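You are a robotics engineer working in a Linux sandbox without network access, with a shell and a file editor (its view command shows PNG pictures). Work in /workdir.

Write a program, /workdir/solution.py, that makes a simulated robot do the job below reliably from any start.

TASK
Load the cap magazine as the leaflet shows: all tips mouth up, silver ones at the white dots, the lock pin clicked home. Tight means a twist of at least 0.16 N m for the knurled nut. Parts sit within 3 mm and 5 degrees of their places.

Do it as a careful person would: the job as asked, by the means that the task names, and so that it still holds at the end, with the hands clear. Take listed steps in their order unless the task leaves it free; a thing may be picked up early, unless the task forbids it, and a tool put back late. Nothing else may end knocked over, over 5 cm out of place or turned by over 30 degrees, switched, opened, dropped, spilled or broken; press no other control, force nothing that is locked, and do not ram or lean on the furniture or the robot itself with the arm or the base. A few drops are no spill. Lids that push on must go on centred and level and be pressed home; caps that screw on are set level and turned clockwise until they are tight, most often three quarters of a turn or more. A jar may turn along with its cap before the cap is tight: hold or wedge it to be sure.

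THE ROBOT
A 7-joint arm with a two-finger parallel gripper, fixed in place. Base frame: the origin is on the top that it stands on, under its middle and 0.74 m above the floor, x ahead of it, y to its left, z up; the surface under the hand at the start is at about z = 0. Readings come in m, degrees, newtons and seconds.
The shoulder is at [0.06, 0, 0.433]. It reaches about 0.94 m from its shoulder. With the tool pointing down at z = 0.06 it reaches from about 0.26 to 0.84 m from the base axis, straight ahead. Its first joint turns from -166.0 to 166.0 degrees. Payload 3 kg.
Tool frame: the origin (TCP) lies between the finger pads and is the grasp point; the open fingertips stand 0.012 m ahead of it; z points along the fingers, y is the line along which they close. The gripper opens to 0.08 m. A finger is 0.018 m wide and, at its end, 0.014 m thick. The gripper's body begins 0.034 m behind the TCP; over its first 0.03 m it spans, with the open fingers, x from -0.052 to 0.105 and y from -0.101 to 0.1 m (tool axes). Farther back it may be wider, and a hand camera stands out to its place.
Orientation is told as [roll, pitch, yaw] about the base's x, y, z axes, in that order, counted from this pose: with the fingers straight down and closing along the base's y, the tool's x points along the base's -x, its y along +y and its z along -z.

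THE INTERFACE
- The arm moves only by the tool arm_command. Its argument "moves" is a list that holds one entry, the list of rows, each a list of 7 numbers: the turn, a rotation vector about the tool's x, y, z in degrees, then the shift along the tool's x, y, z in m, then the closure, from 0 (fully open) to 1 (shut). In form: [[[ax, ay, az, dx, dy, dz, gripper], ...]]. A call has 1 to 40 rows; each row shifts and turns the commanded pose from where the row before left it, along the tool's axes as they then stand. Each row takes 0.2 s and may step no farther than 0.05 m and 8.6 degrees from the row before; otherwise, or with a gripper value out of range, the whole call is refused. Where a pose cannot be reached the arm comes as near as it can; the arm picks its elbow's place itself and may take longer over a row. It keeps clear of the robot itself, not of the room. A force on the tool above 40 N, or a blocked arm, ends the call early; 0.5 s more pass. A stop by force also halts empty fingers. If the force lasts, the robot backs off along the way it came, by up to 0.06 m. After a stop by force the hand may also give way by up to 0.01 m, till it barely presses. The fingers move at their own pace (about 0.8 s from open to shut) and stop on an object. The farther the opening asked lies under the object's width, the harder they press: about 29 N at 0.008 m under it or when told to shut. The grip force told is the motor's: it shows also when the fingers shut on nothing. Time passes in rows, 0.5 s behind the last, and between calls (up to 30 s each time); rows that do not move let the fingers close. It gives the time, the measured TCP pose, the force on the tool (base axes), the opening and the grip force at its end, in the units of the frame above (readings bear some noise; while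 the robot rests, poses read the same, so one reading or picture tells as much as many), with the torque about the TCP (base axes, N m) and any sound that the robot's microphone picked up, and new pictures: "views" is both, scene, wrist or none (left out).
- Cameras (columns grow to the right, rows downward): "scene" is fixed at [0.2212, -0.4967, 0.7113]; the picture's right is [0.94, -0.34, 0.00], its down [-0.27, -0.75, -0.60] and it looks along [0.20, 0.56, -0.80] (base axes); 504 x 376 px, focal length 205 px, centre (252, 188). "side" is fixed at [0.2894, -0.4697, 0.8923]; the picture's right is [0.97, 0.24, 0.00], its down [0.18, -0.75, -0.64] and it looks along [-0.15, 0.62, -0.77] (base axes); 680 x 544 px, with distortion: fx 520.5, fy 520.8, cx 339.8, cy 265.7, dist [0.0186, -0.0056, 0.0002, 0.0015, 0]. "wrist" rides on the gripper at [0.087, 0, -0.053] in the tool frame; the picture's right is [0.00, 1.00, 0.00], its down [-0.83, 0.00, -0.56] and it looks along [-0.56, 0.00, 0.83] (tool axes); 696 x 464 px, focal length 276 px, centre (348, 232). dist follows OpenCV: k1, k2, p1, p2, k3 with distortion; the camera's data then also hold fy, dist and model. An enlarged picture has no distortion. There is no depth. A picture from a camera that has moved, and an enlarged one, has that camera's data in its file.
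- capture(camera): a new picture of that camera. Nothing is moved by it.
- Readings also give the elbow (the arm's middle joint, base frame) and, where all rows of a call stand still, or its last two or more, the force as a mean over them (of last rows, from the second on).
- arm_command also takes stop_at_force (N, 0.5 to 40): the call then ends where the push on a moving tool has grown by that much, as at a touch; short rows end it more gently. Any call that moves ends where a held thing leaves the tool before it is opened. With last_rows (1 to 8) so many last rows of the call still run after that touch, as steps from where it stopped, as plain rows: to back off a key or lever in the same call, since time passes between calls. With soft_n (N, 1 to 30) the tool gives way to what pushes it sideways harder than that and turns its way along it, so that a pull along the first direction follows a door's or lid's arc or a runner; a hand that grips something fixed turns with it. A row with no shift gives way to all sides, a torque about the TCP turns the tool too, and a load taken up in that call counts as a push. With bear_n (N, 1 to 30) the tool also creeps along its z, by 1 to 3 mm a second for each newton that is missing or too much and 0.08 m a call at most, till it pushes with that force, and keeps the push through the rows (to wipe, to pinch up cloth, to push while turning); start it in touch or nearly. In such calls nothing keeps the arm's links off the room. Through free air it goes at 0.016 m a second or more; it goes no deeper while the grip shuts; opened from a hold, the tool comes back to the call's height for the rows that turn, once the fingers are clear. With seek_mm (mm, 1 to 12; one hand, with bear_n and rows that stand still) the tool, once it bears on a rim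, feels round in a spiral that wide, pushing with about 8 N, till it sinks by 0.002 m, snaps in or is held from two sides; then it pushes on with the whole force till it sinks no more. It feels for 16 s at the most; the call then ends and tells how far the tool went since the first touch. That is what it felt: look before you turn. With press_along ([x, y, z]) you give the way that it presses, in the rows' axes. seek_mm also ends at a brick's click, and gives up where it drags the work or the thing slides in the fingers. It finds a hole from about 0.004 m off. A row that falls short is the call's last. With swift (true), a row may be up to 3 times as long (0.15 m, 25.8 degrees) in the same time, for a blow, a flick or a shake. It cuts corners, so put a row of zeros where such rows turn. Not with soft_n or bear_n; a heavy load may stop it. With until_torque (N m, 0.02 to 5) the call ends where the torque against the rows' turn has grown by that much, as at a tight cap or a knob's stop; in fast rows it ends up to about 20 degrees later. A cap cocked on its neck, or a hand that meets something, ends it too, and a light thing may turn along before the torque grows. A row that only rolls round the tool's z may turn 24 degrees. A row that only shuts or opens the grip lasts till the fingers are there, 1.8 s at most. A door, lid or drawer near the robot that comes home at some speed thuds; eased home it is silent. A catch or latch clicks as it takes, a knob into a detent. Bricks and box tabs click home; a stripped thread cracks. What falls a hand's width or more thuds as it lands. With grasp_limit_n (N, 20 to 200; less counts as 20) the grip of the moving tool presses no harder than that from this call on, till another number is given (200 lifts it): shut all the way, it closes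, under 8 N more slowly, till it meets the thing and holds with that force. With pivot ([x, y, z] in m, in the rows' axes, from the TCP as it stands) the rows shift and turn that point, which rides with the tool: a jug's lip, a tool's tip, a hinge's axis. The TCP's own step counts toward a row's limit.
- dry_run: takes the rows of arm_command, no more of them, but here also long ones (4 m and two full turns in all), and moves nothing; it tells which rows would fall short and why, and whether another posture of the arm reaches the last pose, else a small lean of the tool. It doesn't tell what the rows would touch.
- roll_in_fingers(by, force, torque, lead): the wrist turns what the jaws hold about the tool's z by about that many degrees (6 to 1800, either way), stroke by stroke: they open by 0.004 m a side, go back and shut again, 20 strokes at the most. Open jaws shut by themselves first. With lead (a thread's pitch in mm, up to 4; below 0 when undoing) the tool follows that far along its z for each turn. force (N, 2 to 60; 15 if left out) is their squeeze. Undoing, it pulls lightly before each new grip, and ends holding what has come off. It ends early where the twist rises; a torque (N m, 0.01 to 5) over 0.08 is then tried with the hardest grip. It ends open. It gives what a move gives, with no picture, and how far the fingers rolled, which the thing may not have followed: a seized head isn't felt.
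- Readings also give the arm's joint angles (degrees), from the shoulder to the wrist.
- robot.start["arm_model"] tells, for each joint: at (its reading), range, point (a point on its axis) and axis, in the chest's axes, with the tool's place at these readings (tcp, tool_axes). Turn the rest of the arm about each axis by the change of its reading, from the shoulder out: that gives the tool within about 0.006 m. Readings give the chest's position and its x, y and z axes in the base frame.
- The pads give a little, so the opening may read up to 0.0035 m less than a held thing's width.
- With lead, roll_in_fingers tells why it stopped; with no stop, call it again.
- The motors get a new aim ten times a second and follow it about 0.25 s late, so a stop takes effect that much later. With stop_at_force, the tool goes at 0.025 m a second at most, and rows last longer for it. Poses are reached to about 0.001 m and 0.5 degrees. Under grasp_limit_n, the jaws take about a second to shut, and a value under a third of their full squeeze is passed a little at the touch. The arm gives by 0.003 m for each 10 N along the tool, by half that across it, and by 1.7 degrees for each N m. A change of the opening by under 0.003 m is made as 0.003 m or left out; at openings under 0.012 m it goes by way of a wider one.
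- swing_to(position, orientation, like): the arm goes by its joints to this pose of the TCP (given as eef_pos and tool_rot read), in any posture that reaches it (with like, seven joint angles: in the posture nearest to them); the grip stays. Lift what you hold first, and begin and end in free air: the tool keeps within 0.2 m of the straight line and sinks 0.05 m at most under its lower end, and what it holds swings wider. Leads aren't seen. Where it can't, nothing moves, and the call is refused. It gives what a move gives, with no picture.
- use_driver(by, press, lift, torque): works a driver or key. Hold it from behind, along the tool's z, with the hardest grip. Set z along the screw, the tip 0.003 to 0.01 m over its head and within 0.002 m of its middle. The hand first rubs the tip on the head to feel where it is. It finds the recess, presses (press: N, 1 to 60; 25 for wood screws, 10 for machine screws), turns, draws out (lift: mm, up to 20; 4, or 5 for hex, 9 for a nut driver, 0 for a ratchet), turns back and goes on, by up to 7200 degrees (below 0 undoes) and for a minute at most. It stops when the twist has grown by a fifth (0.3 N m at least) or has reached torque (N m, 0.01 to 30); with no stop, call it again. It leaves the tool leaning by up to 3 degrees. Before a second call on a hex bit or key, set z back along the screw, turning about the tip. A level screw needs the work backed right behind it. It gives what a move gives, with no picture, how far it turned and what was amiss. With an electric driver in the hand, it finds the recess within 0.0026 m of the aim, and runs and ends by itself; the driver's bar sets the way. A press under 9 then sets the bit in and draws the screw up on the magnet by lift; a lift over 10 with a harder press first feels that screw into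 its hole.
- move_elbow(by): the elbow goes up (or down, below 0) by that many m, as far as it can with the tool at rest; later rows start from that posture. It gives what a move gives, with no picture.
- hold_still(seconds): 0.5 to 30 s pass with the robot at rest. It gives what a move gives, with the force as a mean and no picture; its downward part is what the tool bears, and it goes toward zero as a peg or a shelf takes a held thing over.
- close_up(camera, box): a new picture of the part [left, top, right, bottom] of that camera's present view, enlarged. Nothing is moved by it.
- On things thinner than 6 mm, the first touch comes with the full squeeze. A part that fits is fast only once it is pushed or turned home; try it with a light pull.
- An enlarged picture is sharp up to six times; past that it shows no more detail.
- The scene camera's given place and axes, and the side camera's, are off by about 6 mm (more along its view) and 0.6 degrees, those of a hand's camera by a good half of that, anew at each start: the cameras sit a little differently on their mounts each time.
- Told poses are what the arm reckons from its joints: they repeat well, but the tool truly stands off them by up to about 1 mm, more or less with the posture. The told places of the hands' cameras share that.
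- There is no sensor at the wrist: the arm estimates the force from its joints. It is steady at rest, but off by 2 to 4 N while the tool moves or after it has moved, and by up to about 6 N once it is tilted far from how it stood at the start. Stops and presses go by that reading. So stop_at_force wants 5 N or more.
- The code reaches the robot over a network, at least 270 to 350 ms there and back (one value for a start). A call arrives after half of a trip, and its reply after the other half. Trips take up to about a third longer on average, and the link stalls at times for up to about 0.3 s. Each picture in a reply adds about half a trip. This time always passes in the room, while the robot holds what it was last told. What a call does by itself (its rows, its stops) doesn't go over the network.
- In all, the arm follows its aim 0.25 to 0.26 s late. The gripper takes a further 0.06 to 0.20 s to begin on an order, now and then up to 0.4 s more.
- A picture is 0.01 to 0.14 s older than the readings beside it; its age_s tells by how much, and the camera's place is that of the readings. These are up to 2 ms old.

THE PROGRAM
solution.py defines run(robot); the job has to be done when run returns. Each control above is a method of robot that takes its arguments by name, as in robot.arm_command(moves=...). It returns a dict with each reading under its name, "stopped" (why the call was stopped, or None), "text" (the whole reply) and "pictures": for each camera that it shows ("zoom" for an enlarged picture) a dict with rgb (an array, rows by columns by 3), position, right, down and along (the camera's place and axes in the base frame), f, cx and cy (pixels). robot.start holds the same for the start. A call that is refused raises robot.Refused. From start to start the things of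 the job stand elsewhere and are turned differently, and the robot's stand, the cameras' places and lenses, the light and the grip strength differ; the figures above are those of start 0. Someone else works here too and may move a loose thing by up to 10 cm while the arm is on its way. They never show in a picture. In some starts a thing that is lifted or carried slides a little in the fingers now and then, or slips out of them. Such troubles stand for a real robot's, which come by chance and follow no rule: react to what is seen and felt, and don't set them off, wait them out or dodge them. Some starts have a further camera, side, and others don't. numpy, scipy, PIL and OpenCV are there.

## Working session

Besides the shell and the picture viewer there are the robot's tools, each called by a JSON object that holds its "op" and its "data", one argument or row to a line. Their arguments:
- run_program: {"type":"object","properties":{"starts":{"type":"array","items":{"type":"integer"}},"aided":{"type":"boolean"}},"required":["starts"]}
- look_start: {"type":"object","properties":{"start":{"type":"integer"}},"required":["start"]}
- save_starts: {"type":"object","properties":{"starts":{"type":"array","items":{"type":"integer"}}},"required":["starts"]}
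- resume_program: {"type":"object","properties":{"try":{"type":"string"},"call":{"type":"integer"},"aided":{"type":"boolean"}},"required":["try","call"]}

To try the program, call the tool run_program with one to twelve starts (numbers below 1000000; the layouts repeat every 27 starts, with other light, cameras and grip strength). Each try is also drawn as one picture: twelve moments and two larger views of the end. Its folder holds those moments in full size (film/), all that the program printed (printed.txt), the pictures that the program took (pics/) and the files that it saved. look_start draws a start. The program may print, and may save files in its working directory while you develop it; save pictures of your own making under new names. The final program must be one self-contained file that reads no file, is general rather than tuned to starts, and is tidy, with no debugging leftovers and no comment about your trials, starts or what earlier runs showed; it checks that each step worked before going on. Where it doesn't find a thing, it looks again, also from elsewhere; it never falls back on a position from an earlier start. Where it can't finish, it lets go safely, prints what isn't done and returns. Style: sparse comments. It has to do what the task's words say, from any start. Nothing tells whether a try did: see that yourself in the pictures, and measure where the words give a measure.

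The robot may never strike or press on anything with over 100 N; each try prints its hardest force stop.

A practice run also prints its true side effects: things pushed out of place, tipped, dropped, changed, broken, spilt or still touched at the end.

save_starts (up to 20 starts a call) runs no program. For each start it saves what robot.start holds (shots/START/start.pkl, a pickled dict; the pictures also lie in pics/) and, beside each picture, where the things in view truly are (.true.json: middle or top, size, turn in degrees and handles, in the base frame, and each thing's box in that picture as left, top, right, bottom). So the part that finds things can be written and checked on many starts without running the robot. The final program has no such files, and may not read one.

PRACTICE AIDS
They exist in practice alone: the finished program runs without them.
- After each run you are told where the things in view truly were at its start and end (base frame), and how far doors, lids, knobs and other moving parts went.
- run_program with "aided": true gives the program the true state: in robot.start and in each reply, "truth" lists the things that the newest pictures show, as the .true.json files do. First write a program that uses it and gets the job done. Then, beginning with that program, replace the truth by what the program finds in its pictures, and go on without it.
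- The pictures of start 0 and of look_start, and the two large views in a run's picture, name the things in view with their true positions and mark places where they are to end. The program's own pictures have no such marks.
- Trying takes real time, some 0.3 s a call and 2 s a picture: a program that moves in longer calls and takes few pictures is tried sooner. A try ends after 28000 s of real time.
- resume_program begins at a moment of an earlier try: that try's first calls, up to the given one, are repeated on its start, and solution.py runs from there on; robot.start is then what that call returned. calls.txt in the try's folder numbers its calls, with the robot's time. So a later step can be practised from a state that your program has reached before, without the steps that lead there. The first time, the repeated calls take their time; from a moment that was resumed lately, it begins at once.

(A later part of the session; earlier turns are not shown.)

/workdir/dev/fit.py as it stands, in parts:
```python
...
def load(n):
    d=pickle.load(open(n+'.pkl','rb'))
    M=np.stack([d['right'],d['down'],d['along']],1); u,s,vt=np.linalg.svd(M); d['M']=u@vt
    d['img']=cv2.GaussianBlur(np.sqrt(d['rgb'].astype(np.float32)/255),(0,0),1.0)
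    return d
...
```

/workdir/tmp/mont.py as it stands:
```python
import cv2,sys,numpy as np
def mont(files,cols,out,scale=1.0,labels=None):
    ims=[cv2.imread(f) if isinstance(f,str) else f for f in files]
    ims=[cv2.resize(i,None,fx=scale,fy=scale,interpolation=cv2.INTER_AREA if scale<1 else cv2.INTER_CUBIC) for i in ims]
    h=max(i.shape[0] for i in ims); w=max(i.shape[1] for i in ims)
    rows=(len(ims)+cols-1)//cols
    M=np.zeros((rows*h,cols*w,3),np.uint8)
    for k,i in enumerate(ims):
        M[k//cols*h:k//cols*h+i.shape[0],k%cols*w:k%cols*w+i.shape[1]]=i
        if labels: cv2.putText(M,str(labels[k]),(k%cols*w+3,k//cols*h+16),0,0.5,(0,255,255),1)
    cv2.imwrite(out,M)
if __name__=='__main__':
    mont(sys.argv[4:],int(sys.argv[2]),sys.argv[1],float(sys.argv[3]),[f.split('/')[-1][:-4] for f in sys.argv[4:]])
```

{"op": "run_program", "data": {
  "starts": [29,39,40,43,47,50,52,42,33],
  "aided": true
}}

```text
start 29: the program ran to its end; ended at 22 s after 25 calls; force stops 0; side effects: none; picture: runs/011_start29/film.png
truly, at the start (base frame, m): pocket wheel middle [0.317, 0.459, 0.013], turned -29.0 degrees; copper tip middle [0.116, 0.525, 0.012], turned 22.0 degrees; copper tip middle [0.311, 0.79, 0.012], turned 56.0 degrees; copper tip middle [0.26, 0.6, 0.016], turned -90.0 degrees; copper tip middle [0.321, 0.673, 0.012], turned -55.0 degrees; copper tip middle [0.388, 0.62, 0.012], turned -59.0 degrees; copper tip middle [0.321, 0.724, 0.012], turned 123.0 degrees; silver tip middle [0.251, -0.144, 0.012], turned 155.0 degrees; silver tip middle [0.159, -0.07, 0.012], turned -164.0 degrees; silver tip middle [0.32, -0.047, 0.012], turned -122.0 degrees; silver tip middle [0.366, 0.006, 0.012], turned -102.0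 degrees; drum cover middle [0.237, 0.105, 0.009], turned -160.0 degrees; knurled nut middle [0.488, 0.537, 0.008], turned 36.0 degrees; lock pin middle [0.39, 0.204, 0.008], turned 56.0 degrees; leaflet middle [0.534, 0.187, 0.133], turned -94.0 degrees; pin block middle [0.36, 0.13, 0.011], turned -90.0 degrees
truly, at the end (base frame, m): pocket wheel middle [0.317, 0.459, 0.013], turned -29.0 degrees; copper tip middle [0.116, 0.525, 0.012], turned 22.0 degrees; copper tip middle [0.311, 0.79, 0.012], turned 56.0 degrees; copper tip middle [0.26, 0.6, 0.016], turned -90.0 degrees; copper tip middle [0.321, 0.673, 0.012], turned -55.0 degrees; copper tip middle [0.388, 0.62, 0.012], turned -59.0 degrees; copper tip middle [0.321, 0.724, 0.012], turned 123.0 degrees; silver tip middle [0.251, -0.144, 0.012], turned 155.0 degrees; silver tip middle [0.32, -0.047, 0.012], turned -122.0 degrees; silver tip middle [0.366, 0.006, 0.012], turned -102.0 degrees; drum cover middle [0.237, 0.105, 0.009], turned -160.0 degrees; knurled nut middle [0.488, 0.537, 0.008], turned 36.0 degrees; lock pin middle [0.39, 0.204, 0.008], turned 56.0 degrees; copper tip block middle [0.26, 0.62, 0.008], turned -90.0 degrees
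drum [0.275 0.297 0.032] 0.9725546 -90.0 ['scene', 'wrist', 'side'] 275.9 (464, 696, 3)

start 39: the program ran to its end; ended at 22 s after 25 calls; force stops 0; side effects: none; picture: runs/011_start39/film.png
truly, at the start (base frame, m): pocket wheel middle [0.063, 0.444, 0.013], turned 157.0 degrees; copper tip middle [0.022, 0.551, 0.012], turned 9.0 degrees; copper tip middle [0.097, 0.561, 0.012], turned -118.0 degrees; copper tip middle [0.181, 0.545, 0.012], turned -180.0 degrees; copper tip middle [0.26, 0.64, 0.016], turned -90.0 degrees; copper tip middle [0.3, 0.6, 0.016], turned -90.0 degrees; copper tip middle [0.393, 0.67, 0.012], turned 133.0 degrees; silver tip middle [0.24, 0.0, 0.016], turned -90.0 degrees; silver tip middle [0.339, -0.136, 0.012], turned -37.0 degrees; silver tip middle [0.349, 0.083, 0.012], turned 31.0 degrees; drum cover middle [0.223, 0.113, 0.009], turned -161.0 degrees; knurled nut middle [0.236, 0.723, 0.008], turned 55.0 degrees; lock pin middle [0.422, 0.121, 0.008], turned -157.0 degrees; leaflet middle [0.487, 0.403, 0.133], turned -83.0 degrees; pin block middle [0.36, 0.13, 0.011], turned -90.0 degrees
truly, at the end (base frame, m): pocket wheel middle [0.063, 0.444, 0.013], turned 157.0 degrees; copper tip middle [0.022, 0.551, 0.012], turned 9.0 degrees; copper tip middle [0.097, 0.561, 0.012], turned -118.0 degrees; copper tip middle [0.181, 0.545, 0.012], turned -180.0 degrees; copper tip middle [0.26, 0.64, 0.016], turned -90.0 degrees; copper tip middle [0.3, 0.6, 0.016], turned -90.0 degrees; copper tip middle [0.393, 0.67, 0.012], turned 133.0 degrees; silver tip middle [0.18, -0.022, 0.012], turned 56.0 degrees; silver tip middle [0.24, 0.0, 0.016], turned -90.0 degrees; silver tip middle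 [0.339, -0.136, 0.012], turned -37.0 degrees; silver tip middle [0.349, 0.083, 0.012], turned 31.0 degrees; drum cover middle [0.223, 0.113, 0.009], turned -161.0 degrees; knurled nut middle [0.236, 0.723, 0.008], turned 55.0 degrees; lock pin middle [0.422, 0.121, 0.008], turned -157.0 degrees; copper tip block middle [0.26, 0.62, 0.008], turned -90.0 degrees; leaflet middle [0.487, 0.403, 0.133], turned -83.0 degrees
drum [0.281 0.3   0.032] 0.979605 -90.0 ['scene', 'wrist', 'side'] 275.9 (464, 696, 3)

start 40: the program ran to its end; ended at 25 s after 25 calls; force stops 0; side effects: none; picture: runs/011_start40/film.png
truly, at the start (base frame, m): pocket wheel middle [0.254, 0.361, 0.013], turned -5.0 degrees; copper tip middle [0.032, 0.316, 0.012], turned -32.0 degrees; copper tip middle [0.212, 0.534, 0.012], turned -63.0 degrees; copper tip middle [0.306, 0.477, 0.016], turned -105.0 degrees; copper tip middle [0.238, 0.6, 0.012], turned -40.0 degrees; copper tip middle [0.345, 0.466, 0.016], turned -105.0 degrees; copper tip middle [0.355, 0.505, 0.016], turned -105.0 degrees; silver tip middle [0.24, -0.1, 0.016], turned -90.0 degrees; silver tip middle [0.423, -0.027, 0.012], turned 28.0 degrees; drum cover middle [0.229, 0.014, 0.009], turned -166.0 degrees; knurled nut middle [0.388, 0.174, 0.008], turned 91.0 degrees; lock pin middle [0.376, -0.075, 0.008], turned 174.0 degrees; copper tip block middle [0.311, 0.496, 0.008], turned -105.0 degrees; leaflet middle [0.546, 0.28, 0.133], turned -99.0 degrees
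truly, at the end (base frame, m): pocket wheel middle [0.254, 0.361, 0.013], turned -5.0 degrees; copper tip middle [0.032, 0.316, 0.012], turned -32.0 degrees; copper tip middle [0.212, 0.534, 0.012], turned -63.0 degrees; copper tip middle [0.306, 0.477, 0.016], turned -105.0 degrees; copper tip middle [0.238, 0.6, 0.012], turned -40.0 degrees; copper tip middle [0.345, 0.466, 0.016], turned -105.0 degrees; copper tip middle [0.355, 0.505, 0.016], turned -105.0 degrees; silver tip middle [0.24, -0.1, 0.016], turned -90.0 degrees; silver tip middle [0.423, -0.027, 0.012], turned 28.0 degrees; drum cover middle [0.229, 0.014, 0.009], turned -166.0 degrees; knurled nut middle [0.388, 0.174, 0.008], turned 91.0 degrees; lock pin middle [0.376, -0.075, 0.008], turned 174.0 degrees; copper tip block middle [0.311, 0.496, 0.008], turned -105.0 degrees
drum [0.275 0.195 0.032] 0.98278636 -90.0 ['scene', 'wrist', 'side'] 275.9 (464, 696, 3)

start 43: the program ran to its end; ended at 22 s after 25 calls; force stops 0; side effects: none; picture: runs/011_start43/film.png
truly, at the start (base frame, m): pocket wheel middle [0.164, 0.525, 0.013], turned 55.0 degrees; copper tip middle [0.319, 0.507, 0.016], turned -104.0 degrees; copper tip middle [0.14, 0.699, 0.012], turned -146.0 degrees; copper tip middle [0.358, 0.497, 0.016], turned -104.0 degrees; copper tip middle [0.368, 0.536, 0.016], turned -104.0 degrees; copper tip middle [0.408, 0.598, 0.012], turned -125.0 degrees; copper tip middle [0.293, 0.671, 0.012], turned -55.0 degrees; silver tip middle [0.183, -0.085, 0.012], turned -118.0 degrees; silver tip middle [0.167, -0.011, 0.012], turned 89.0 degrees; silver tip middle [0.381, -0.071, 0.012], turned 147.0 degrees; silver tip middle [0.28, 0.0, 0.016],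 turned -90.0 degrees; drum cover middle [0.237, 0.105, 0.009], turned -160.0 degrees; knurled nut middle [0.439, 0.084, 0.008], turned 150.0 degrees; lock pin middle [0.417, 0.281, 0.008], turned 160.0 degrees; pin block middle [0.36, 0.13, 0.011], turned -90.0 degrees; coated tip block middle [0.26, -0.02, 0.008], turned -90.0 degrees
truly, at the end (base frame, m): pocket wheel middle [0.164, 0.525, 0.013], turned 55.0 degrees; copper tip middle [0.319, 0.507, 0.016], turned -104.0 degrees; copper tip middle [0.14, 0.699, 0.012], turned -146.0 degrees; copper tip middle [0.358, 0.497, 0.016], turned -104.0 degrees; copper tip middle [0.368, 0.536, 0.016], turned -104.0 degrees; copper tip middle [0.408, 0.598, 0.012], turned -125.0 degrees; copper tip middle [0.293, 0.671, 0.012], turned -55.0 degrees; silver tip middle [0.183, -0.085, 0.012], turned -118.0 degrees; silver tip middle [0.167, -0.011, 0.012], turned 89.0 degrees; silver tip middle [0.381, -0.071, 0.012], turned 147.0 degrees; silver tip middle [0.28, 0.0, 0.016], turned -90.0 degrees; drum cover middle [0.237, 0.105, 0.009], turned -160.0 degrees; knurled nut middle [0.439, 0.084, 0.008], turned 150.0 degrees; lock pin middle [0.417, 0.281, 0.008], turned 160.0 degrees; copper tip block middle [0.363, 0.517, 0.008], turned -104.0 degrees
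drum [0.275 0.297 0.032] 0.97650635 -90.0 ['scene', 'wrist', 'side'] 275.9 (464, 696, 3)

start 47: the program ran to its end; ended at 25 s after 25 calls; force stops 0; side effects: none; picture: runs/011_start47/film.png
truly, at the start (base frame, m): pocket wheel middle [0.08, 0.356, 0.013], turned -27.0 degrees; copper tip middle [0.253, 0.41, 0.012], turned 98.0 degrees; copper tip middle [0.055, 0.481, 0.012], turned 40.0 degrees; copper tip middle [0.26, 0.55, 0.016], turned -90.0 degrees; copper tip middle [0.26, 0.59, 0.016], turned -90.0 degrees; copper tip middle [0.349, 0.417, 0.012], turned 36.0 degrees; copper tip middle [0.303, 0.633, 0.012], turned 127.0 degrees; silver tip middle [0.235, -0.188, 0.012], turned 28.0 degrees; silver tip middle [0.389, -0.143, 0.012], turned 29.0 degrees; silver tip middle [0.372, -0.043, 0.012], turned 11.0 degrees; drum cover middle [0.217, 0.067, 0.009], turned -164.0 degrees; knurled nut middle [0.245, 0.468, 0.008], turned -107.0 degrees; lock pin middle [0.487, 0.021, 0.008], turned -63.0 degrees; copper tip block middle [0.26, 0.57, 0.008], turned -90.0 degrees
truly, at the end (base frame, m): pocket wheel middle [0.08, 0.356, 0.013], turned -27.0 degrees; copper tip middle [0.253, 0.41, 0.012], turned 98.0 degrees; copper tip middle [0.055, 0.481, 0.012], turned 40.0 degrees; copper tip middle [0.26, 0.55, 0.016], turned -90.0 degrees; copper tip middle [0.26, 0.59, 0.016], turned -90.0 degrees; copper tip middle [0.349, 0.417, 0.012], turned 36.0 degrees; copper tip middle [0.303, 0.633, 0.012], turned 127.0 degrees; silver tip middle [0.235, -0.188, 0.012], turned 28.0 degrees; silver tip middle [0.389, -0.143, 0.012], turned 29.0 degrees; silver tip middle [0.372, -0.043, 0.012], turned 11.0 degrees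; drum cover middle [0.217, 0.067, 0.009], turned -164.0 degrees; knurled nut middle [0.245, 0.468, 0.008], turned -107.0 degrees; lock pin middle [0.487, 0.021, 0.008], turned -63.0 degrees; copper tip block middle [0.26, 0.57, 0.008], turned -90.0 degrees
drum [0.272 0.246 0.032] 0.9741686 -90.0 ['scene', 'wrist', 'side'] 275.9 (464, 696, 3)

start 50: the program ran to its end; ended at 23 s after 25 calls; force stops 0; side effects: none; picture: runs/011_start50/film.png
truly, at the start (base frame, m): pocket wheel middle [0.408, 0.085, 0.013], turned 37.0 degrees; copper tip middle [0.21, 0.102, 0.012], turned -151.0 degrees; copper tip middle [0.151, 0.247, 0.012], turned 165.0 degrees; copper tip middle [0.295, 0.034, 0.012], turned 119.0 degrees; copper tip middle [0.14, 0.366, 0.016], turned 16.0 degrees; copper tip middle [0.168, 0.415, 0.016], turned 16.0 degrees; copper tip middle [0.129, 0.404, 0.016], turned 16.0 degrees; silver tip middle [0.844, 0.236, 0.012], turned -82.0 degrees; silver tip middle [0.805, 0.347, 0.016], turned -6.0 degrees; silver tip middle [0.771, 0.27, 0.012], turned 15.0 degrees; silver tip middle [0.81, 0.386, 0.016], turned -6.0 degrees; drum cover middle [0.614, 0.104, 0.009], turned -54.0 degrees; knurled nut middle [0.529, 0.436, 0.008], turned -53.0 degrees; lock pin middle [0.455, 0.427, 0.008], turned -43.0 degrees
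truly, at the end (base frame, m): pocket wheel middle [0.408, 0.085, 0.013], turned 37.0 degrees; copper tip middle [0.21, 0.102, 0.012], turned -151.0 degrees; copper tip middle [0.151, 0.247, 0.012], turned 165.0 degrees; copper tip middle [0.295, 0.034, 0.012], turned 119.0 degrees; copper tip middle [0.14, 0.366, 0.016], turned 16.0 degrees; copper tip middle [0.168, 0.415, 0.016], turned 16.0 degrees; copper tip middle [0.129, 0.404, 0.016], turned 16.0 degrees; silver tip middle [0.844, 0.236, 0.012], turned -82.0 degrees; silver tip middle [0.805, 0.347, 0.016], turned -6.0 degrees; silver tip middle [0.771, 0.27, 0.012], turned 15.0 degrees; silver tip middle [0.81, 0.386, 0.016], turned -6.0 degrees; drum cover middle [0.614, 0.104, 0.009], turned -54.0 degrees; knurled nut middle [0.529, 0.436, 0.008], turned -53.0 degrees; lock pin middle [0.455, 0.427, 0.008], turned -43.0 degrees; copper tip block middle [0.159, 0.371, 0.008], turned 16.0 degrees
drum [0.494 0.27  0.032] 0.21220353 0.0 ['scene', 'wrist', 'side'] 275.9 (464, 696, 3)

start 52: the program ran to its end; ended at 23 s after 25 calls; force stops 0; side effects: none; picture: runs/011_start52/film.png
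truly, at the start (base frame, m): pocket wheel middle [0.551, -0.003, 0.013], turned -133.0 degrees; copper tip middle [0.505, 0.18, 0.016], turned -132.0 degrees; copper tip middle [0.351, 0.273, 0.012], turned -119.0 degrees; copper tip middle [0.535, 0.153, 0.016], turned -132.0 degrees; copper tip middle [0.562, 0.183, 0.016], turned -132.0 degrees; copper tip middle [0.565, 0.127, 0.016], turned -132.0 degrees; copper tip middle [0.69, 0.188, 0.012], turned 136.0 degrees; silver tip middle [0.033, -0.353, 0.012], turned -138.0 degrees; silver tip middle [0.006, -0.207, 0.016], turned -118.0 degrees; silver tip middle [0.084, -0.316, 0.012], turned 167.0 degrees; silver tip middle [0.096, -0.26, 0.012], turned 113.0 degrees; drum cover middle [0.171, -0.164, 0.009], turned 155.0 degrees; knurled nut middle [0.466, 0.094, 0.008], turned -78.0 degrees; lock pin middle [0.401, -0.248, 0.008], turned -97.0 degrees; copper tip block middle [0.548, 0.168, 0.008], turned -132.0 degrees; leaflet middle [0.55, -0.3, 0.133], turned -133.0 degrees
truly, at the end (base frame, m): pocket wheel middle [0.551, -0.003, 0.013], turned -133.0 degrees; copper tip middle [0.505, 0.18, 0.016], turned -132.0 degrees; copper tip middle [0.351, 0.273, 0.012], turned -119.0 degrees; copper tip middle [0.535, 0.153, 0.016], turned -132.0 degrees; copper tip middle [0.562, 0.183, 0.016], turned -132.0 degrees; copper tip middle [0.565, 0.127, 0.016], turned -132.0 degrees; copper tip middle [0.69, 0.188, 0.012], turned 136.0 degrees; silver tip middle [0.033, -0.353, 0.012], turned -138.0 degrees; silver tip middle [0.006, -0.207, 0.016], turned -118.0 degrees; silver tip middle [0.084, -0.316, 0.012], turned 167.0 degrees; silver tip middle [0.096, -0.26, 0.012], turned 113.0 degrees; drum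 cover middle [0.171, -0.164, 0.009], turned 155.0 degrees; knurled nut middle [0.466, 0.094, 0.008], turned -78.0 degrees; lock pin middle [0.401, -0.248, 0.008], turned -97.0 degrees; copper tip block middle [0.548, 0.168, 0.008], turned -132.0 degrees
drum [0.536 0.129 0.032] 0.049810003 0.0 ['scene', 'wrist', 'side'] 275.9 (464, 696, 3)

start 42: the program ran to its end; ended at 24 s after 25 calls; force stops 0; side effects: none; picture: runs/011_start42/film.png
truly, at the start (base frame, m): pocket wheel middle [0.095, 0.411, 0.013], turned 143.0 degrees; copper tip middle [0.28, 0.632, 0.012], turned -103.0 degrees; copper tip middle [0.26, 0.569, 0.012], turned -18.0 degrees; copper tip middle [0.346, 0.642, 0.016], turned -80.0 degrees; copper tip middle [0.339, 0.681, 0.016], turned -80.0 degrees; copper tip middle [0.382, 0.552, 0.012], turned -176.0 degrees; copper tip middle [0.381, 0.745, 0.008], turned -169.0 degrees; silver tip middle [0.373, 0.01, 0.012], turned 69.0 degrees; silver tip middle [0.187, -0.024, 0.016], turned -102.0 degrees; silver tip middle [0.393, -0.076, 0.012], turned 44.0 degrees; silver tip middle [0.428, 0.068, 0.012], turned -101.0 degrees; drum cover middle [0.237, 0.105, 0.009], turned -160.0 degrees; knurled nut middle [0.453, 0.14, 0.008], turned -49.0 degrees; lock pin middle [0.38, 0.062, 0.008], turned 144.0 degrees; copper tip block middle [0.342, 0.662, 0.008], turned -80.0 degrees
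truly, at the end (base frame, m): pocket wheel middle [0.095, 0.411, 0.013], turned 143.0 degrees; copper tip middle [0.28, 0.632, 0.012], turned -103.0 degrees; copper tip middle [0.26, 0.569, 0.012], turned -18.0 degrees; copper tip middle [0.346, 0.642, 0.016], turned -80.0 degrees; copper tip middle [0.339, 0.681, 0.016], turned -80.0 degrees; copper tip middle [0.382, 0.552, 0.012], turned -176.0 degrees; copper tip middle [0.381, 0.745, 0.008], turned -169.0 degrees; silver tip middle [0.373, 0.01, 0.012], turned 69.0 degrees; silver tip middle [0.187, -0.024, 0.016], turned -102.0 degrees; silver tip middle [0.393, -0.076, 0.012], turned 44.0 degrees; silver tip middle [0.428, 0.068, 0.012], turned -101.0 degrees; drum cover middle [0.237, 0.105, 0.009], turned -160.0 degrees; knurled nut middle [0.453, 0.14, 0.008], turned -49.0 degrees; lock pin middle [0.38, 0.062, 0.008], turned 144.0 degrees; copper tip block middle [0.342, 0.662, 0.008], turned -80.0 degrees
drum [0.275 0.3   0.032] 0.98157936 -90.0 ['scene', 'wrist', 'side'] 275.9 (464, 696, 3)

start 33: the program ran to its end; ended at 21 s after 25 calls; force stops 0; side effects: none; picture: runs/011_start33/film.png
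truly, at the start (base frame, m): pocket wheel middle [0.036, 0.325, 0.013], turned -84.0 degrees; copper tip middle [0.046, 0.509, 0.012], turned -120.0 degrees; copper tip middle [0.086, 0.57, 0.012], turned -16.0 degrees; copper tip middle [0.198, 0.526, 0.012], turned 131.0 degrees; copper tip middle [0.225, 0.706, 0.012], turned 174.0 degrees; copper tip middle [0.373, 0.591, 0.016], turned -74.0 degrees; copper tip middle [0.426, 0.615, 0.012], turned 105.0 degrees; silver tip middle [0.162, -0.079, 0.016], turned -87.0 degrees; silver tip middle [0.16, -0.039, 0.016], turned -87.0 degrees; silver tip middle [0.373, 0.008, 0.012], turned 119.0 degrees; silver tip middle [0.2, -0.036, 0.016], turned -87.0 degrees; drum cover middle [0.235, 0.105, 0.009], turned -162.0 degrees; knurled nut middle [0.423, 0.24, 0.008], turned 167.0 degrees; lock pin middle [0.385, 0.187, 0.008], turned -129.0 degrees; leaflet middle [0.579, 0.325, 0.133], turned -87.0 degrees; pin block middle [0.36, 0.13, 0.011], turned -90.0 degrees
truly, at the end (base frame, m): pocket wheel middle [0.036, 0.325, 0.013], turned -84.0 degrees; copper tip middle [0.046, 0.509, 0.012], turned -120.0 degrees; copper tip middle [0.086, 0.57, 0.012], turned -16.0 degrees; copper tip middle [0.198, 0.526, 0.012], turned 131.0 degrees; copper tip middle [0.225, 0.706, 0.012], turned 174.0 degrees; copper tip middle [0.373, 0.591, 0.016], turned -74.0 degrees; copper tip middle [0.426, 0.615, 0.012], turned 105.0 degrees; silver tip middle [0.162, -0.079, 0.016], turned -87.0 degrees; silver tip middle [0.16, -0.039, 0.016], turned -87.0 degrees; silver tip middle [0.373, 0.008, 0.012], turned 119.0 degrees; silver tip middle [0.2, -0.036, 0.016], turned -87.0 degrees; drum cover middle [0.235, 0.105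, 0.009], turned -162.0 degrees; knurled nut middle [0.423, 0.24, 0.008], turned 167.0 degrees; lock pin middle [0.385, 0.187, 0.008], turned -129.0 degrees; copper tip block middle [0.329, 0.599, 0.008], turned -74.0 degrees
drum [0.269 0.297 0.032] 0.9767403 -90.0 ['scene', 'wrist', 'side'] 275.9 (464, 696, 3)
```

```bash
cd /workdir
python3 -c "
import sys,pickle; sys.path.insert(0,'tmp')
from mont import mont
L=[(50,0),(52,0),(29,0),(29,1),(29,6),(29,11),(33,2),(33,4),(40,4)]
mont([pickle.load(open(f'runs/011_start{s}/survey.pkl','rb'))['pics'][k]['rgb'][...,::-1] for s,k in L],3,'tmp/m.png',0.85,L)
"
```

```text
(no output)
```

View /workdir/tmp/m.png

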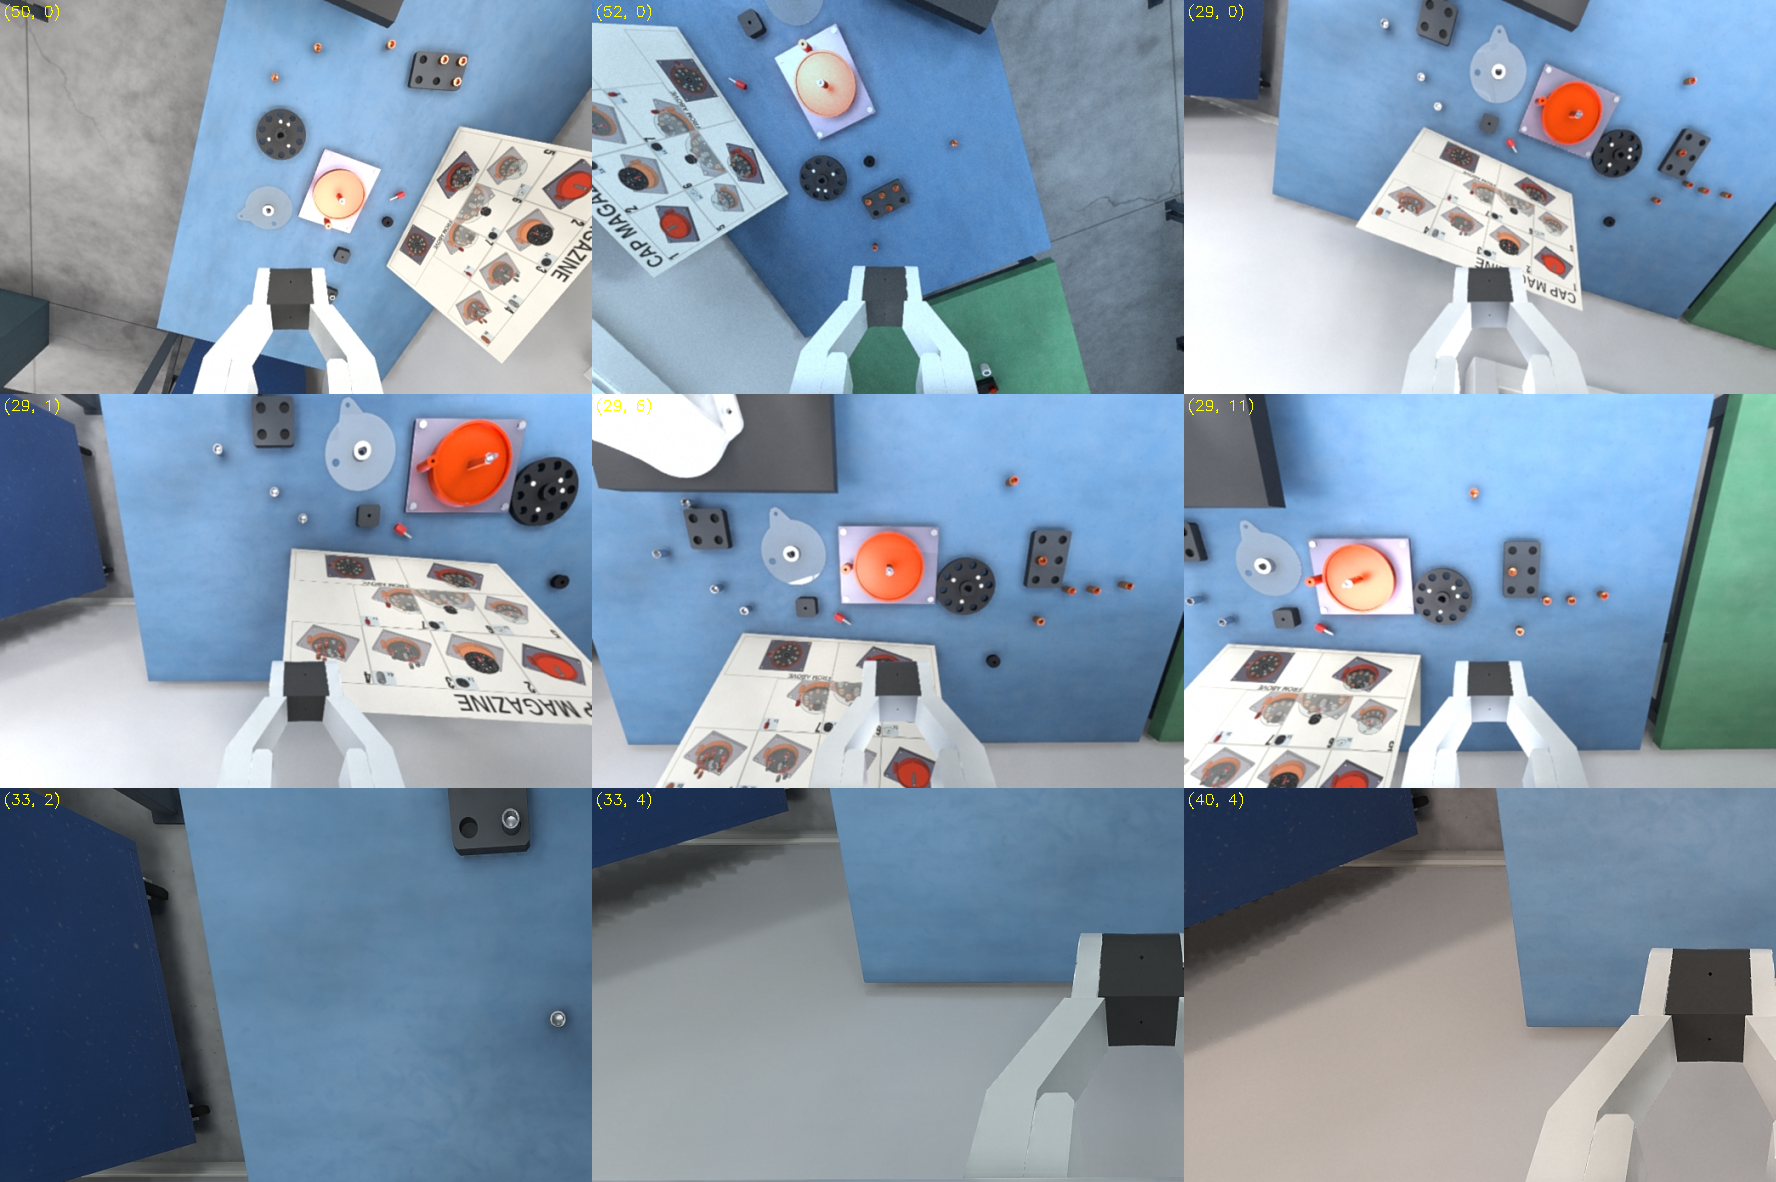

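```bash
cd /workdir; ls; wc -l src/* dev/*
```

```text
dev
pics
runs
shots
solution.py
src
start0
tmp
  114 src/a_geometry.py
  115 src/b_robot.py
   55 src/c_arm.py
   46 src/d_picture.py
   62 dev/base.py
   20 dev/e1.py
   25 dev/e2.py
   20 dev/e3.py
   25 dev/e4.py
   31 dev/e5.py
   58 dev/fit.py
   37 dev/kin.py
  608 total
```

```bash
cd /workdir; cat src/a_geometry.py src/b_robot.py
```

```text
"""Loads the cap magazine: wheel, silver tips, copper tips, cover, nut, lock pin."""
import heapq
import re

import cv2
import numpy as np
from scipy.optimize import least_squares
from scipy.spatial.transform import Rotation

UP = np.array([0.0, 0.0, 1.0])
DOWNWARD = np.diag([-1.0, 1.0, -1.0])


class Trouble(Exception):
    """A step did not work out."""


# ---------------------------------------------------------------- geometry

def turn(axis, degrees):
    a = np.radians(np.asarray(degrees, float))
    i, j = (axis + 1) % 3, (axis + 2) % 3
    M = np.zeros(a.shape + (3, 3))
    M[..., axis, axis] = 1
    M[..., i, i] = M[..., j, j] = np.cos(a)
    M[..., j, i] = np.sin(a)
    M[..., i, j] = -np.sin(a)
    return M


def spin(vector):
    return Rotation.from_rotvec(vector).as_matrix()


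def attitude(yaw, tilt=0.0):
    """Tool axes; a positive tilt lifts the camera's side."""
    return turn(2, yaw) @ turn(1, tilt) @ DOWNWARD


def heading(degrees):
    a = np.radians(degrees)
    return np.stack([np.cos(a), np.sin(a), 0 * a], -1)


def bearing(v):
    return np.degrees(np.arctan2(v[..., 1], v[..., 0]))


def wrap(degrees, period=360):
    return (degrees + period / 2) % period - period / 2


def length(v):
    return np.linalg.norm(v, axis=-1)


def unit(v):
    return v / np.maximum(length(v), 1e-12)[..., None]


def apart(a, b):
    return length(np.asarray(a)[..., :2] - np.asarray(b)[..., :2])


def at_height(p, z):
    return np.array([p[0], p[1], z])


def angle_between(a, b):
    return np.degrees(np.arccos(np.clip((unit(a) * unit(b)).sum(-1), -1, 1)))


def swivel(a, b):
    """The least rotation that takes direction a to direction b."""
    return spin(unit(np.cross(a, b)) * np.radians(angle_between(a, b)))


class Solid:
    """A convex obstacle, as outward planes, inside a ball."""

    def __init__(self, normals, points, centre=(0, 0, 0), radius=9.0):
        self.normals = unit(np.array(normals, float))
        self.offsets = (self.normals * np.array(points, float)).sum(1)
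        self.centre, self.radius = np.array(centre, float), radius

    def distance(self, P):
        return (self.normals @ P.T - self.offsets[:, None]).max(0)


def column(c, r, top, bottom=-0.01):
    ring = heading(np.arange(0, 360, 22.5))
    mid = at_height(c, (top + bottom) / 2)
    return Solid([*ring, UP, -UP], [*(mid + r * ring), top * UP, bottom * UP], mid, np.hypot(r, (top - bottom) / 2))


def slab(c, yaw, half, top, bottom=-0.01):
    ring = heading(yaw + np.arange(0, 360, 90.0))
    mid = at_height(c, (top + bottom) / 2)
    return Solid([*ring, UP, -UP], [*(mid + np.tile(half, 2)[:, None] * ring), top * UP, bottom * UP], mid,
                 length([*half, (top - bottom) / 2]))


def clearance(P, radii, solids, cap=0.04):
    """The least distance of each of n sets of balls (n x k x 3) from the solids."""
    out = np.full(len(P), cap)
    lo, hi = P.min(1), P.max(1)
    for s in solids:
        near = length(np.clip(s.centre, lo, hi) - s.centre) < s.radius + cap + np.max(radii)
        if near.any():
            d = s.distance(P[near].reshape(-1, 3)).reshape(-1, P.shape[1]) - radii
            out[near] = np.minimum(out[near], d.min(1))
    return out


# ---------------------------------------------------------------- the robot's shape and kinematics

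SHOULDER = np.array([0.06, 0.0, 0.433])
UPPER_ARM, FOREARM = np.array([0.0825, 0, 0.316]), np.array([-0.0825, 0, 0.384])
WRIST_TO_TOOL = np.array([-0.088, 0, 0.207])
LIMITS = np.array([[-164, 164], [-99, 99], [-164, 164], [6, 174], [-164, 164], [-33, 179], [-209, 119]], float)
FULL_GAP = 0.08
PAD = np.array([0, 0, 0.0036])
CAMERA_AT = np.array([0.0868, 0, -0.0534])
CAMERA_AXES = np.array([[0, -0.8268, -0.5625], [1, 0, 0], [0, -0.5625, 0.8268]])

# Balls (x, y, z, r in mm) on each link, from the shoulder to the hand.
LINK_BALLS = [np.array(balls) / 1000 for balls in (
    [(0, -75, 0, 58), (0, -35, -60, 60)],
    [(0, 75, 0, 58), (0, 35, 60, 60), (0, 0, 120, 58), (0, 0, 180, 58)],
    [(-82, 0, -80, 60), (-40, 35, -35, 58), (0, 60, 0, 55)],
    [(0, -60, 0, 55), (-40, -35, 40, 58), (-82, 0, 90, 58)],
    [(0, 0, -230, 58), (0, 40, -180, 50), (0, 80, -130, 34), (0, 90, -80, 36), (0, 80, -5, 53), (0, 30, 0, 50)],
    [(0, -5, 0, 50), (-45, 0, 0, 50), (-88, 0, -35, 50), (-88, 0, 15, 48)],
    [(0, 0, -135, 48), (0, -70, -125, 28), (0, 78, -108, 26), (0, -75, -68, 36), (0, 75, -68, 36),
     (93, 0, -65, 26), (-40, 0, -64, 26)])]
BALL_RADII = np.concatenate([b[:, 3] for b in LINK_BALLS])
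BALL_LINK = np.concatenate([[i] * len(b) for i, b in enumerate(LINK_BALLS)])
BALL_PAIRS = np.nonzero((BALL_LINK[None] - BALL_LINK[:, None] >= 3)
                        | ((BALL_LINK[None] == 6) & (BALL_LINK[:, None] == 4)))
OUTER_BALLS = (BALL_LINK >= 2) & (np.arange(len(BALL_LINK)) < len(BALL_LINK) - 4)
STAND = [slab([-0.028, 0.044], 0, [0.175, 0.175], 0.101, 0.068), column([0, 0], 0.112, 0.07),
         column(SHOULDER, 0.076, 0.24, 0.1), slab([-0.005, 0], 0, [0.092, 0.085], 0.24, 0.1),
         column(SHOULDER, 0.06, 0.49, 0.24), column([-0.17, 0.175], 0.04, 1.5, 0.1)]


def shell(lo, hi, step):
    """Points on the faces of a box given in mm."""
    axes = [np.linspace(a, b, int(np.ceil((b - a) / step)) + 1) for a, b in zip(lo, hi)]
    P = np.stack(np.meshgrid(*axes), -1).reshape(-1, 3)
    return P[((P == lo) | (P == hi)).any(1)] / 1000


FINGER = np.vstack([shell((-9, 0, -5), (9, 14, 9.5), 7.5), shell((-6.5, 0, 12), (6.5, 14, 12.3), 14),
                    shell((-10, 11, -15), (10, 20, -14), 10), shell((-11, 12, -34), (11, 26, -22), 14)])
HAND = np.vstack([shell((-20, -101, -42), (20, 101, -34), 11), shell((-24, -101, -106), (24, 101, -56), 26),
                  shell((-53, -18, -84), (-30, 18, -45), 13), shell((30, -8, -92), (75, 8, -68), 16),
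                  shell((-17, -14, -26), (17, 14, 1), 14) @ CAMERA_AXES.T + CAMERA_AT])


def finger_points(gap):
    finger = FINGER + [0, gap / 2, 0]
    return np.vstack([finger, finger * [1, -1, 1]])


def place_points(points, p, R):
    return p[..., None, :] + points @ np.swapaxes(R, -1, -2)


def chain(q):
    """The place and axes of each link for joint readings q."""
    R1 = turn(2, q[..., 0])
    R2 = R1 @ turn(1, q[..., 1])
    R3 = R2 @ turn(2, q[..., 2])
    R4 = R3 @ turn(1, q[..., 3])
    R5 = R4 @ turn(2, q[..., 4])
    R6 = R5 @ turn(1, q[..., 5])
    elbow = SHOULDER + R3 @ UPPER_ARM
    wrist = elbow + R4 @ FOREARM
    shoulder = np.broadcast_to(SHOULDER, elbow.shape)
    return [(shoulder, R1), (shoulder, R2), (elbow, R3), (elbow, R4), (wrist, R5), (wrist, R6),
            (wrist + R6 @ WRIST_TO_TOOL, R6 @ turn(2, q[..., 6]))]


def postures(p, R, q7=np.arange(-203.0, 116.0, 3.0)):
    """The elbow-up postures that put the tool at this pose, one for each feasible last-joint angle."""
    R6 = R @ turn(2, -q7)
    d = p - R6 @ WRIST_TO_TOOL - SHOULDER
    a, b = length(UPPER_ARM), length(FOREARM)
    found = []
    with np.errstate(invalid='ignore'):
        q4 = np.degrees(np.arccos((length(d) ** 2 - a * a - b * b) / (2 * a * b))) + angle_between(UPPER_ARM, FOREARM)
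        v4 = turn(1, -q4) @ UPPER_ARM + FOREARM
        v6 = np.einsum('nij,ni->nj', R6, d)
        roll = np.degrees(np.arcsin(-v6[:, 1] / v4[:, 0]))
        for q5 in (roll, wrap(180 - roll)):
            q6 = wrap(np.degrees(np.arctan2(v4[:, 0] * np.cos(np.radians(q5)), v4[:, 2])
                                 - np.arctan2(v6[:, 0], v6[:, 2])))
            R3 = R6 @ turn(1, -q6) @ turn(2, -q5) @ turn(1, -q4)
            for s in (1, -1):
                found.append(np.stack([bearing(s * R3[:, :, 2]), s * np.degrees(np.arccos(R3[:, 2, 2])),
                                       bearing(s * R3[:, 2] * [-1, 1, 0]), q4, q5, q6, q7], 1))
    q = np.vstack(found)
    return q[(joint_room(q) > 2) & (abs(q[:, 2]) < 110) & (q[:, 3] > 30)]


def joint_room(q):
    return np.minimum(q - LIMITS[:, 0], LIMITS[:, 1] - q).min(-1)


def arm_clearance(q, solids):
    balls = np.concatenate([place_points(b[:, :3], *link) for b, link in zip(LINK_BALLS, chain(q))], 1)
    i, j = BALL_PAIRS
    own = (length(balls[:, i] - balls[:, j]) - BALL_RADII[i] - BALL_RADII[j]).min(1)
    return np.minimum(own + 0.005, clearance(balls[:, OUTER_BALLS], BALL_RADII[OUTER_BALLS], solids))


def best_posture(p, R, solids, near, keep=0.15):
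    """The easiest clear posture for a tool pose and its cost, or (None, inf)."""
    q = postures(p, R)
    if not len(q):
        return None, np.inf
    room = arm_clearance(q, solids)
    cost = (0.12 * abs(q[:, 2]) + 0.06 * abs(q[:, 4]) + keep * length(q - near) / 3
            + 1.5 * np.maximum(18 - joint_room(q), 0) + 0.8 * np.maximum(50 - q[:, 3], 0) + 600 * (0.04 - room))
    cost[room < 0.004] = np.inf
    k = cost.argmin()
    return (q[k], cost[k]) if np.isfinite(cost[k]) else (None, np.inf)
```

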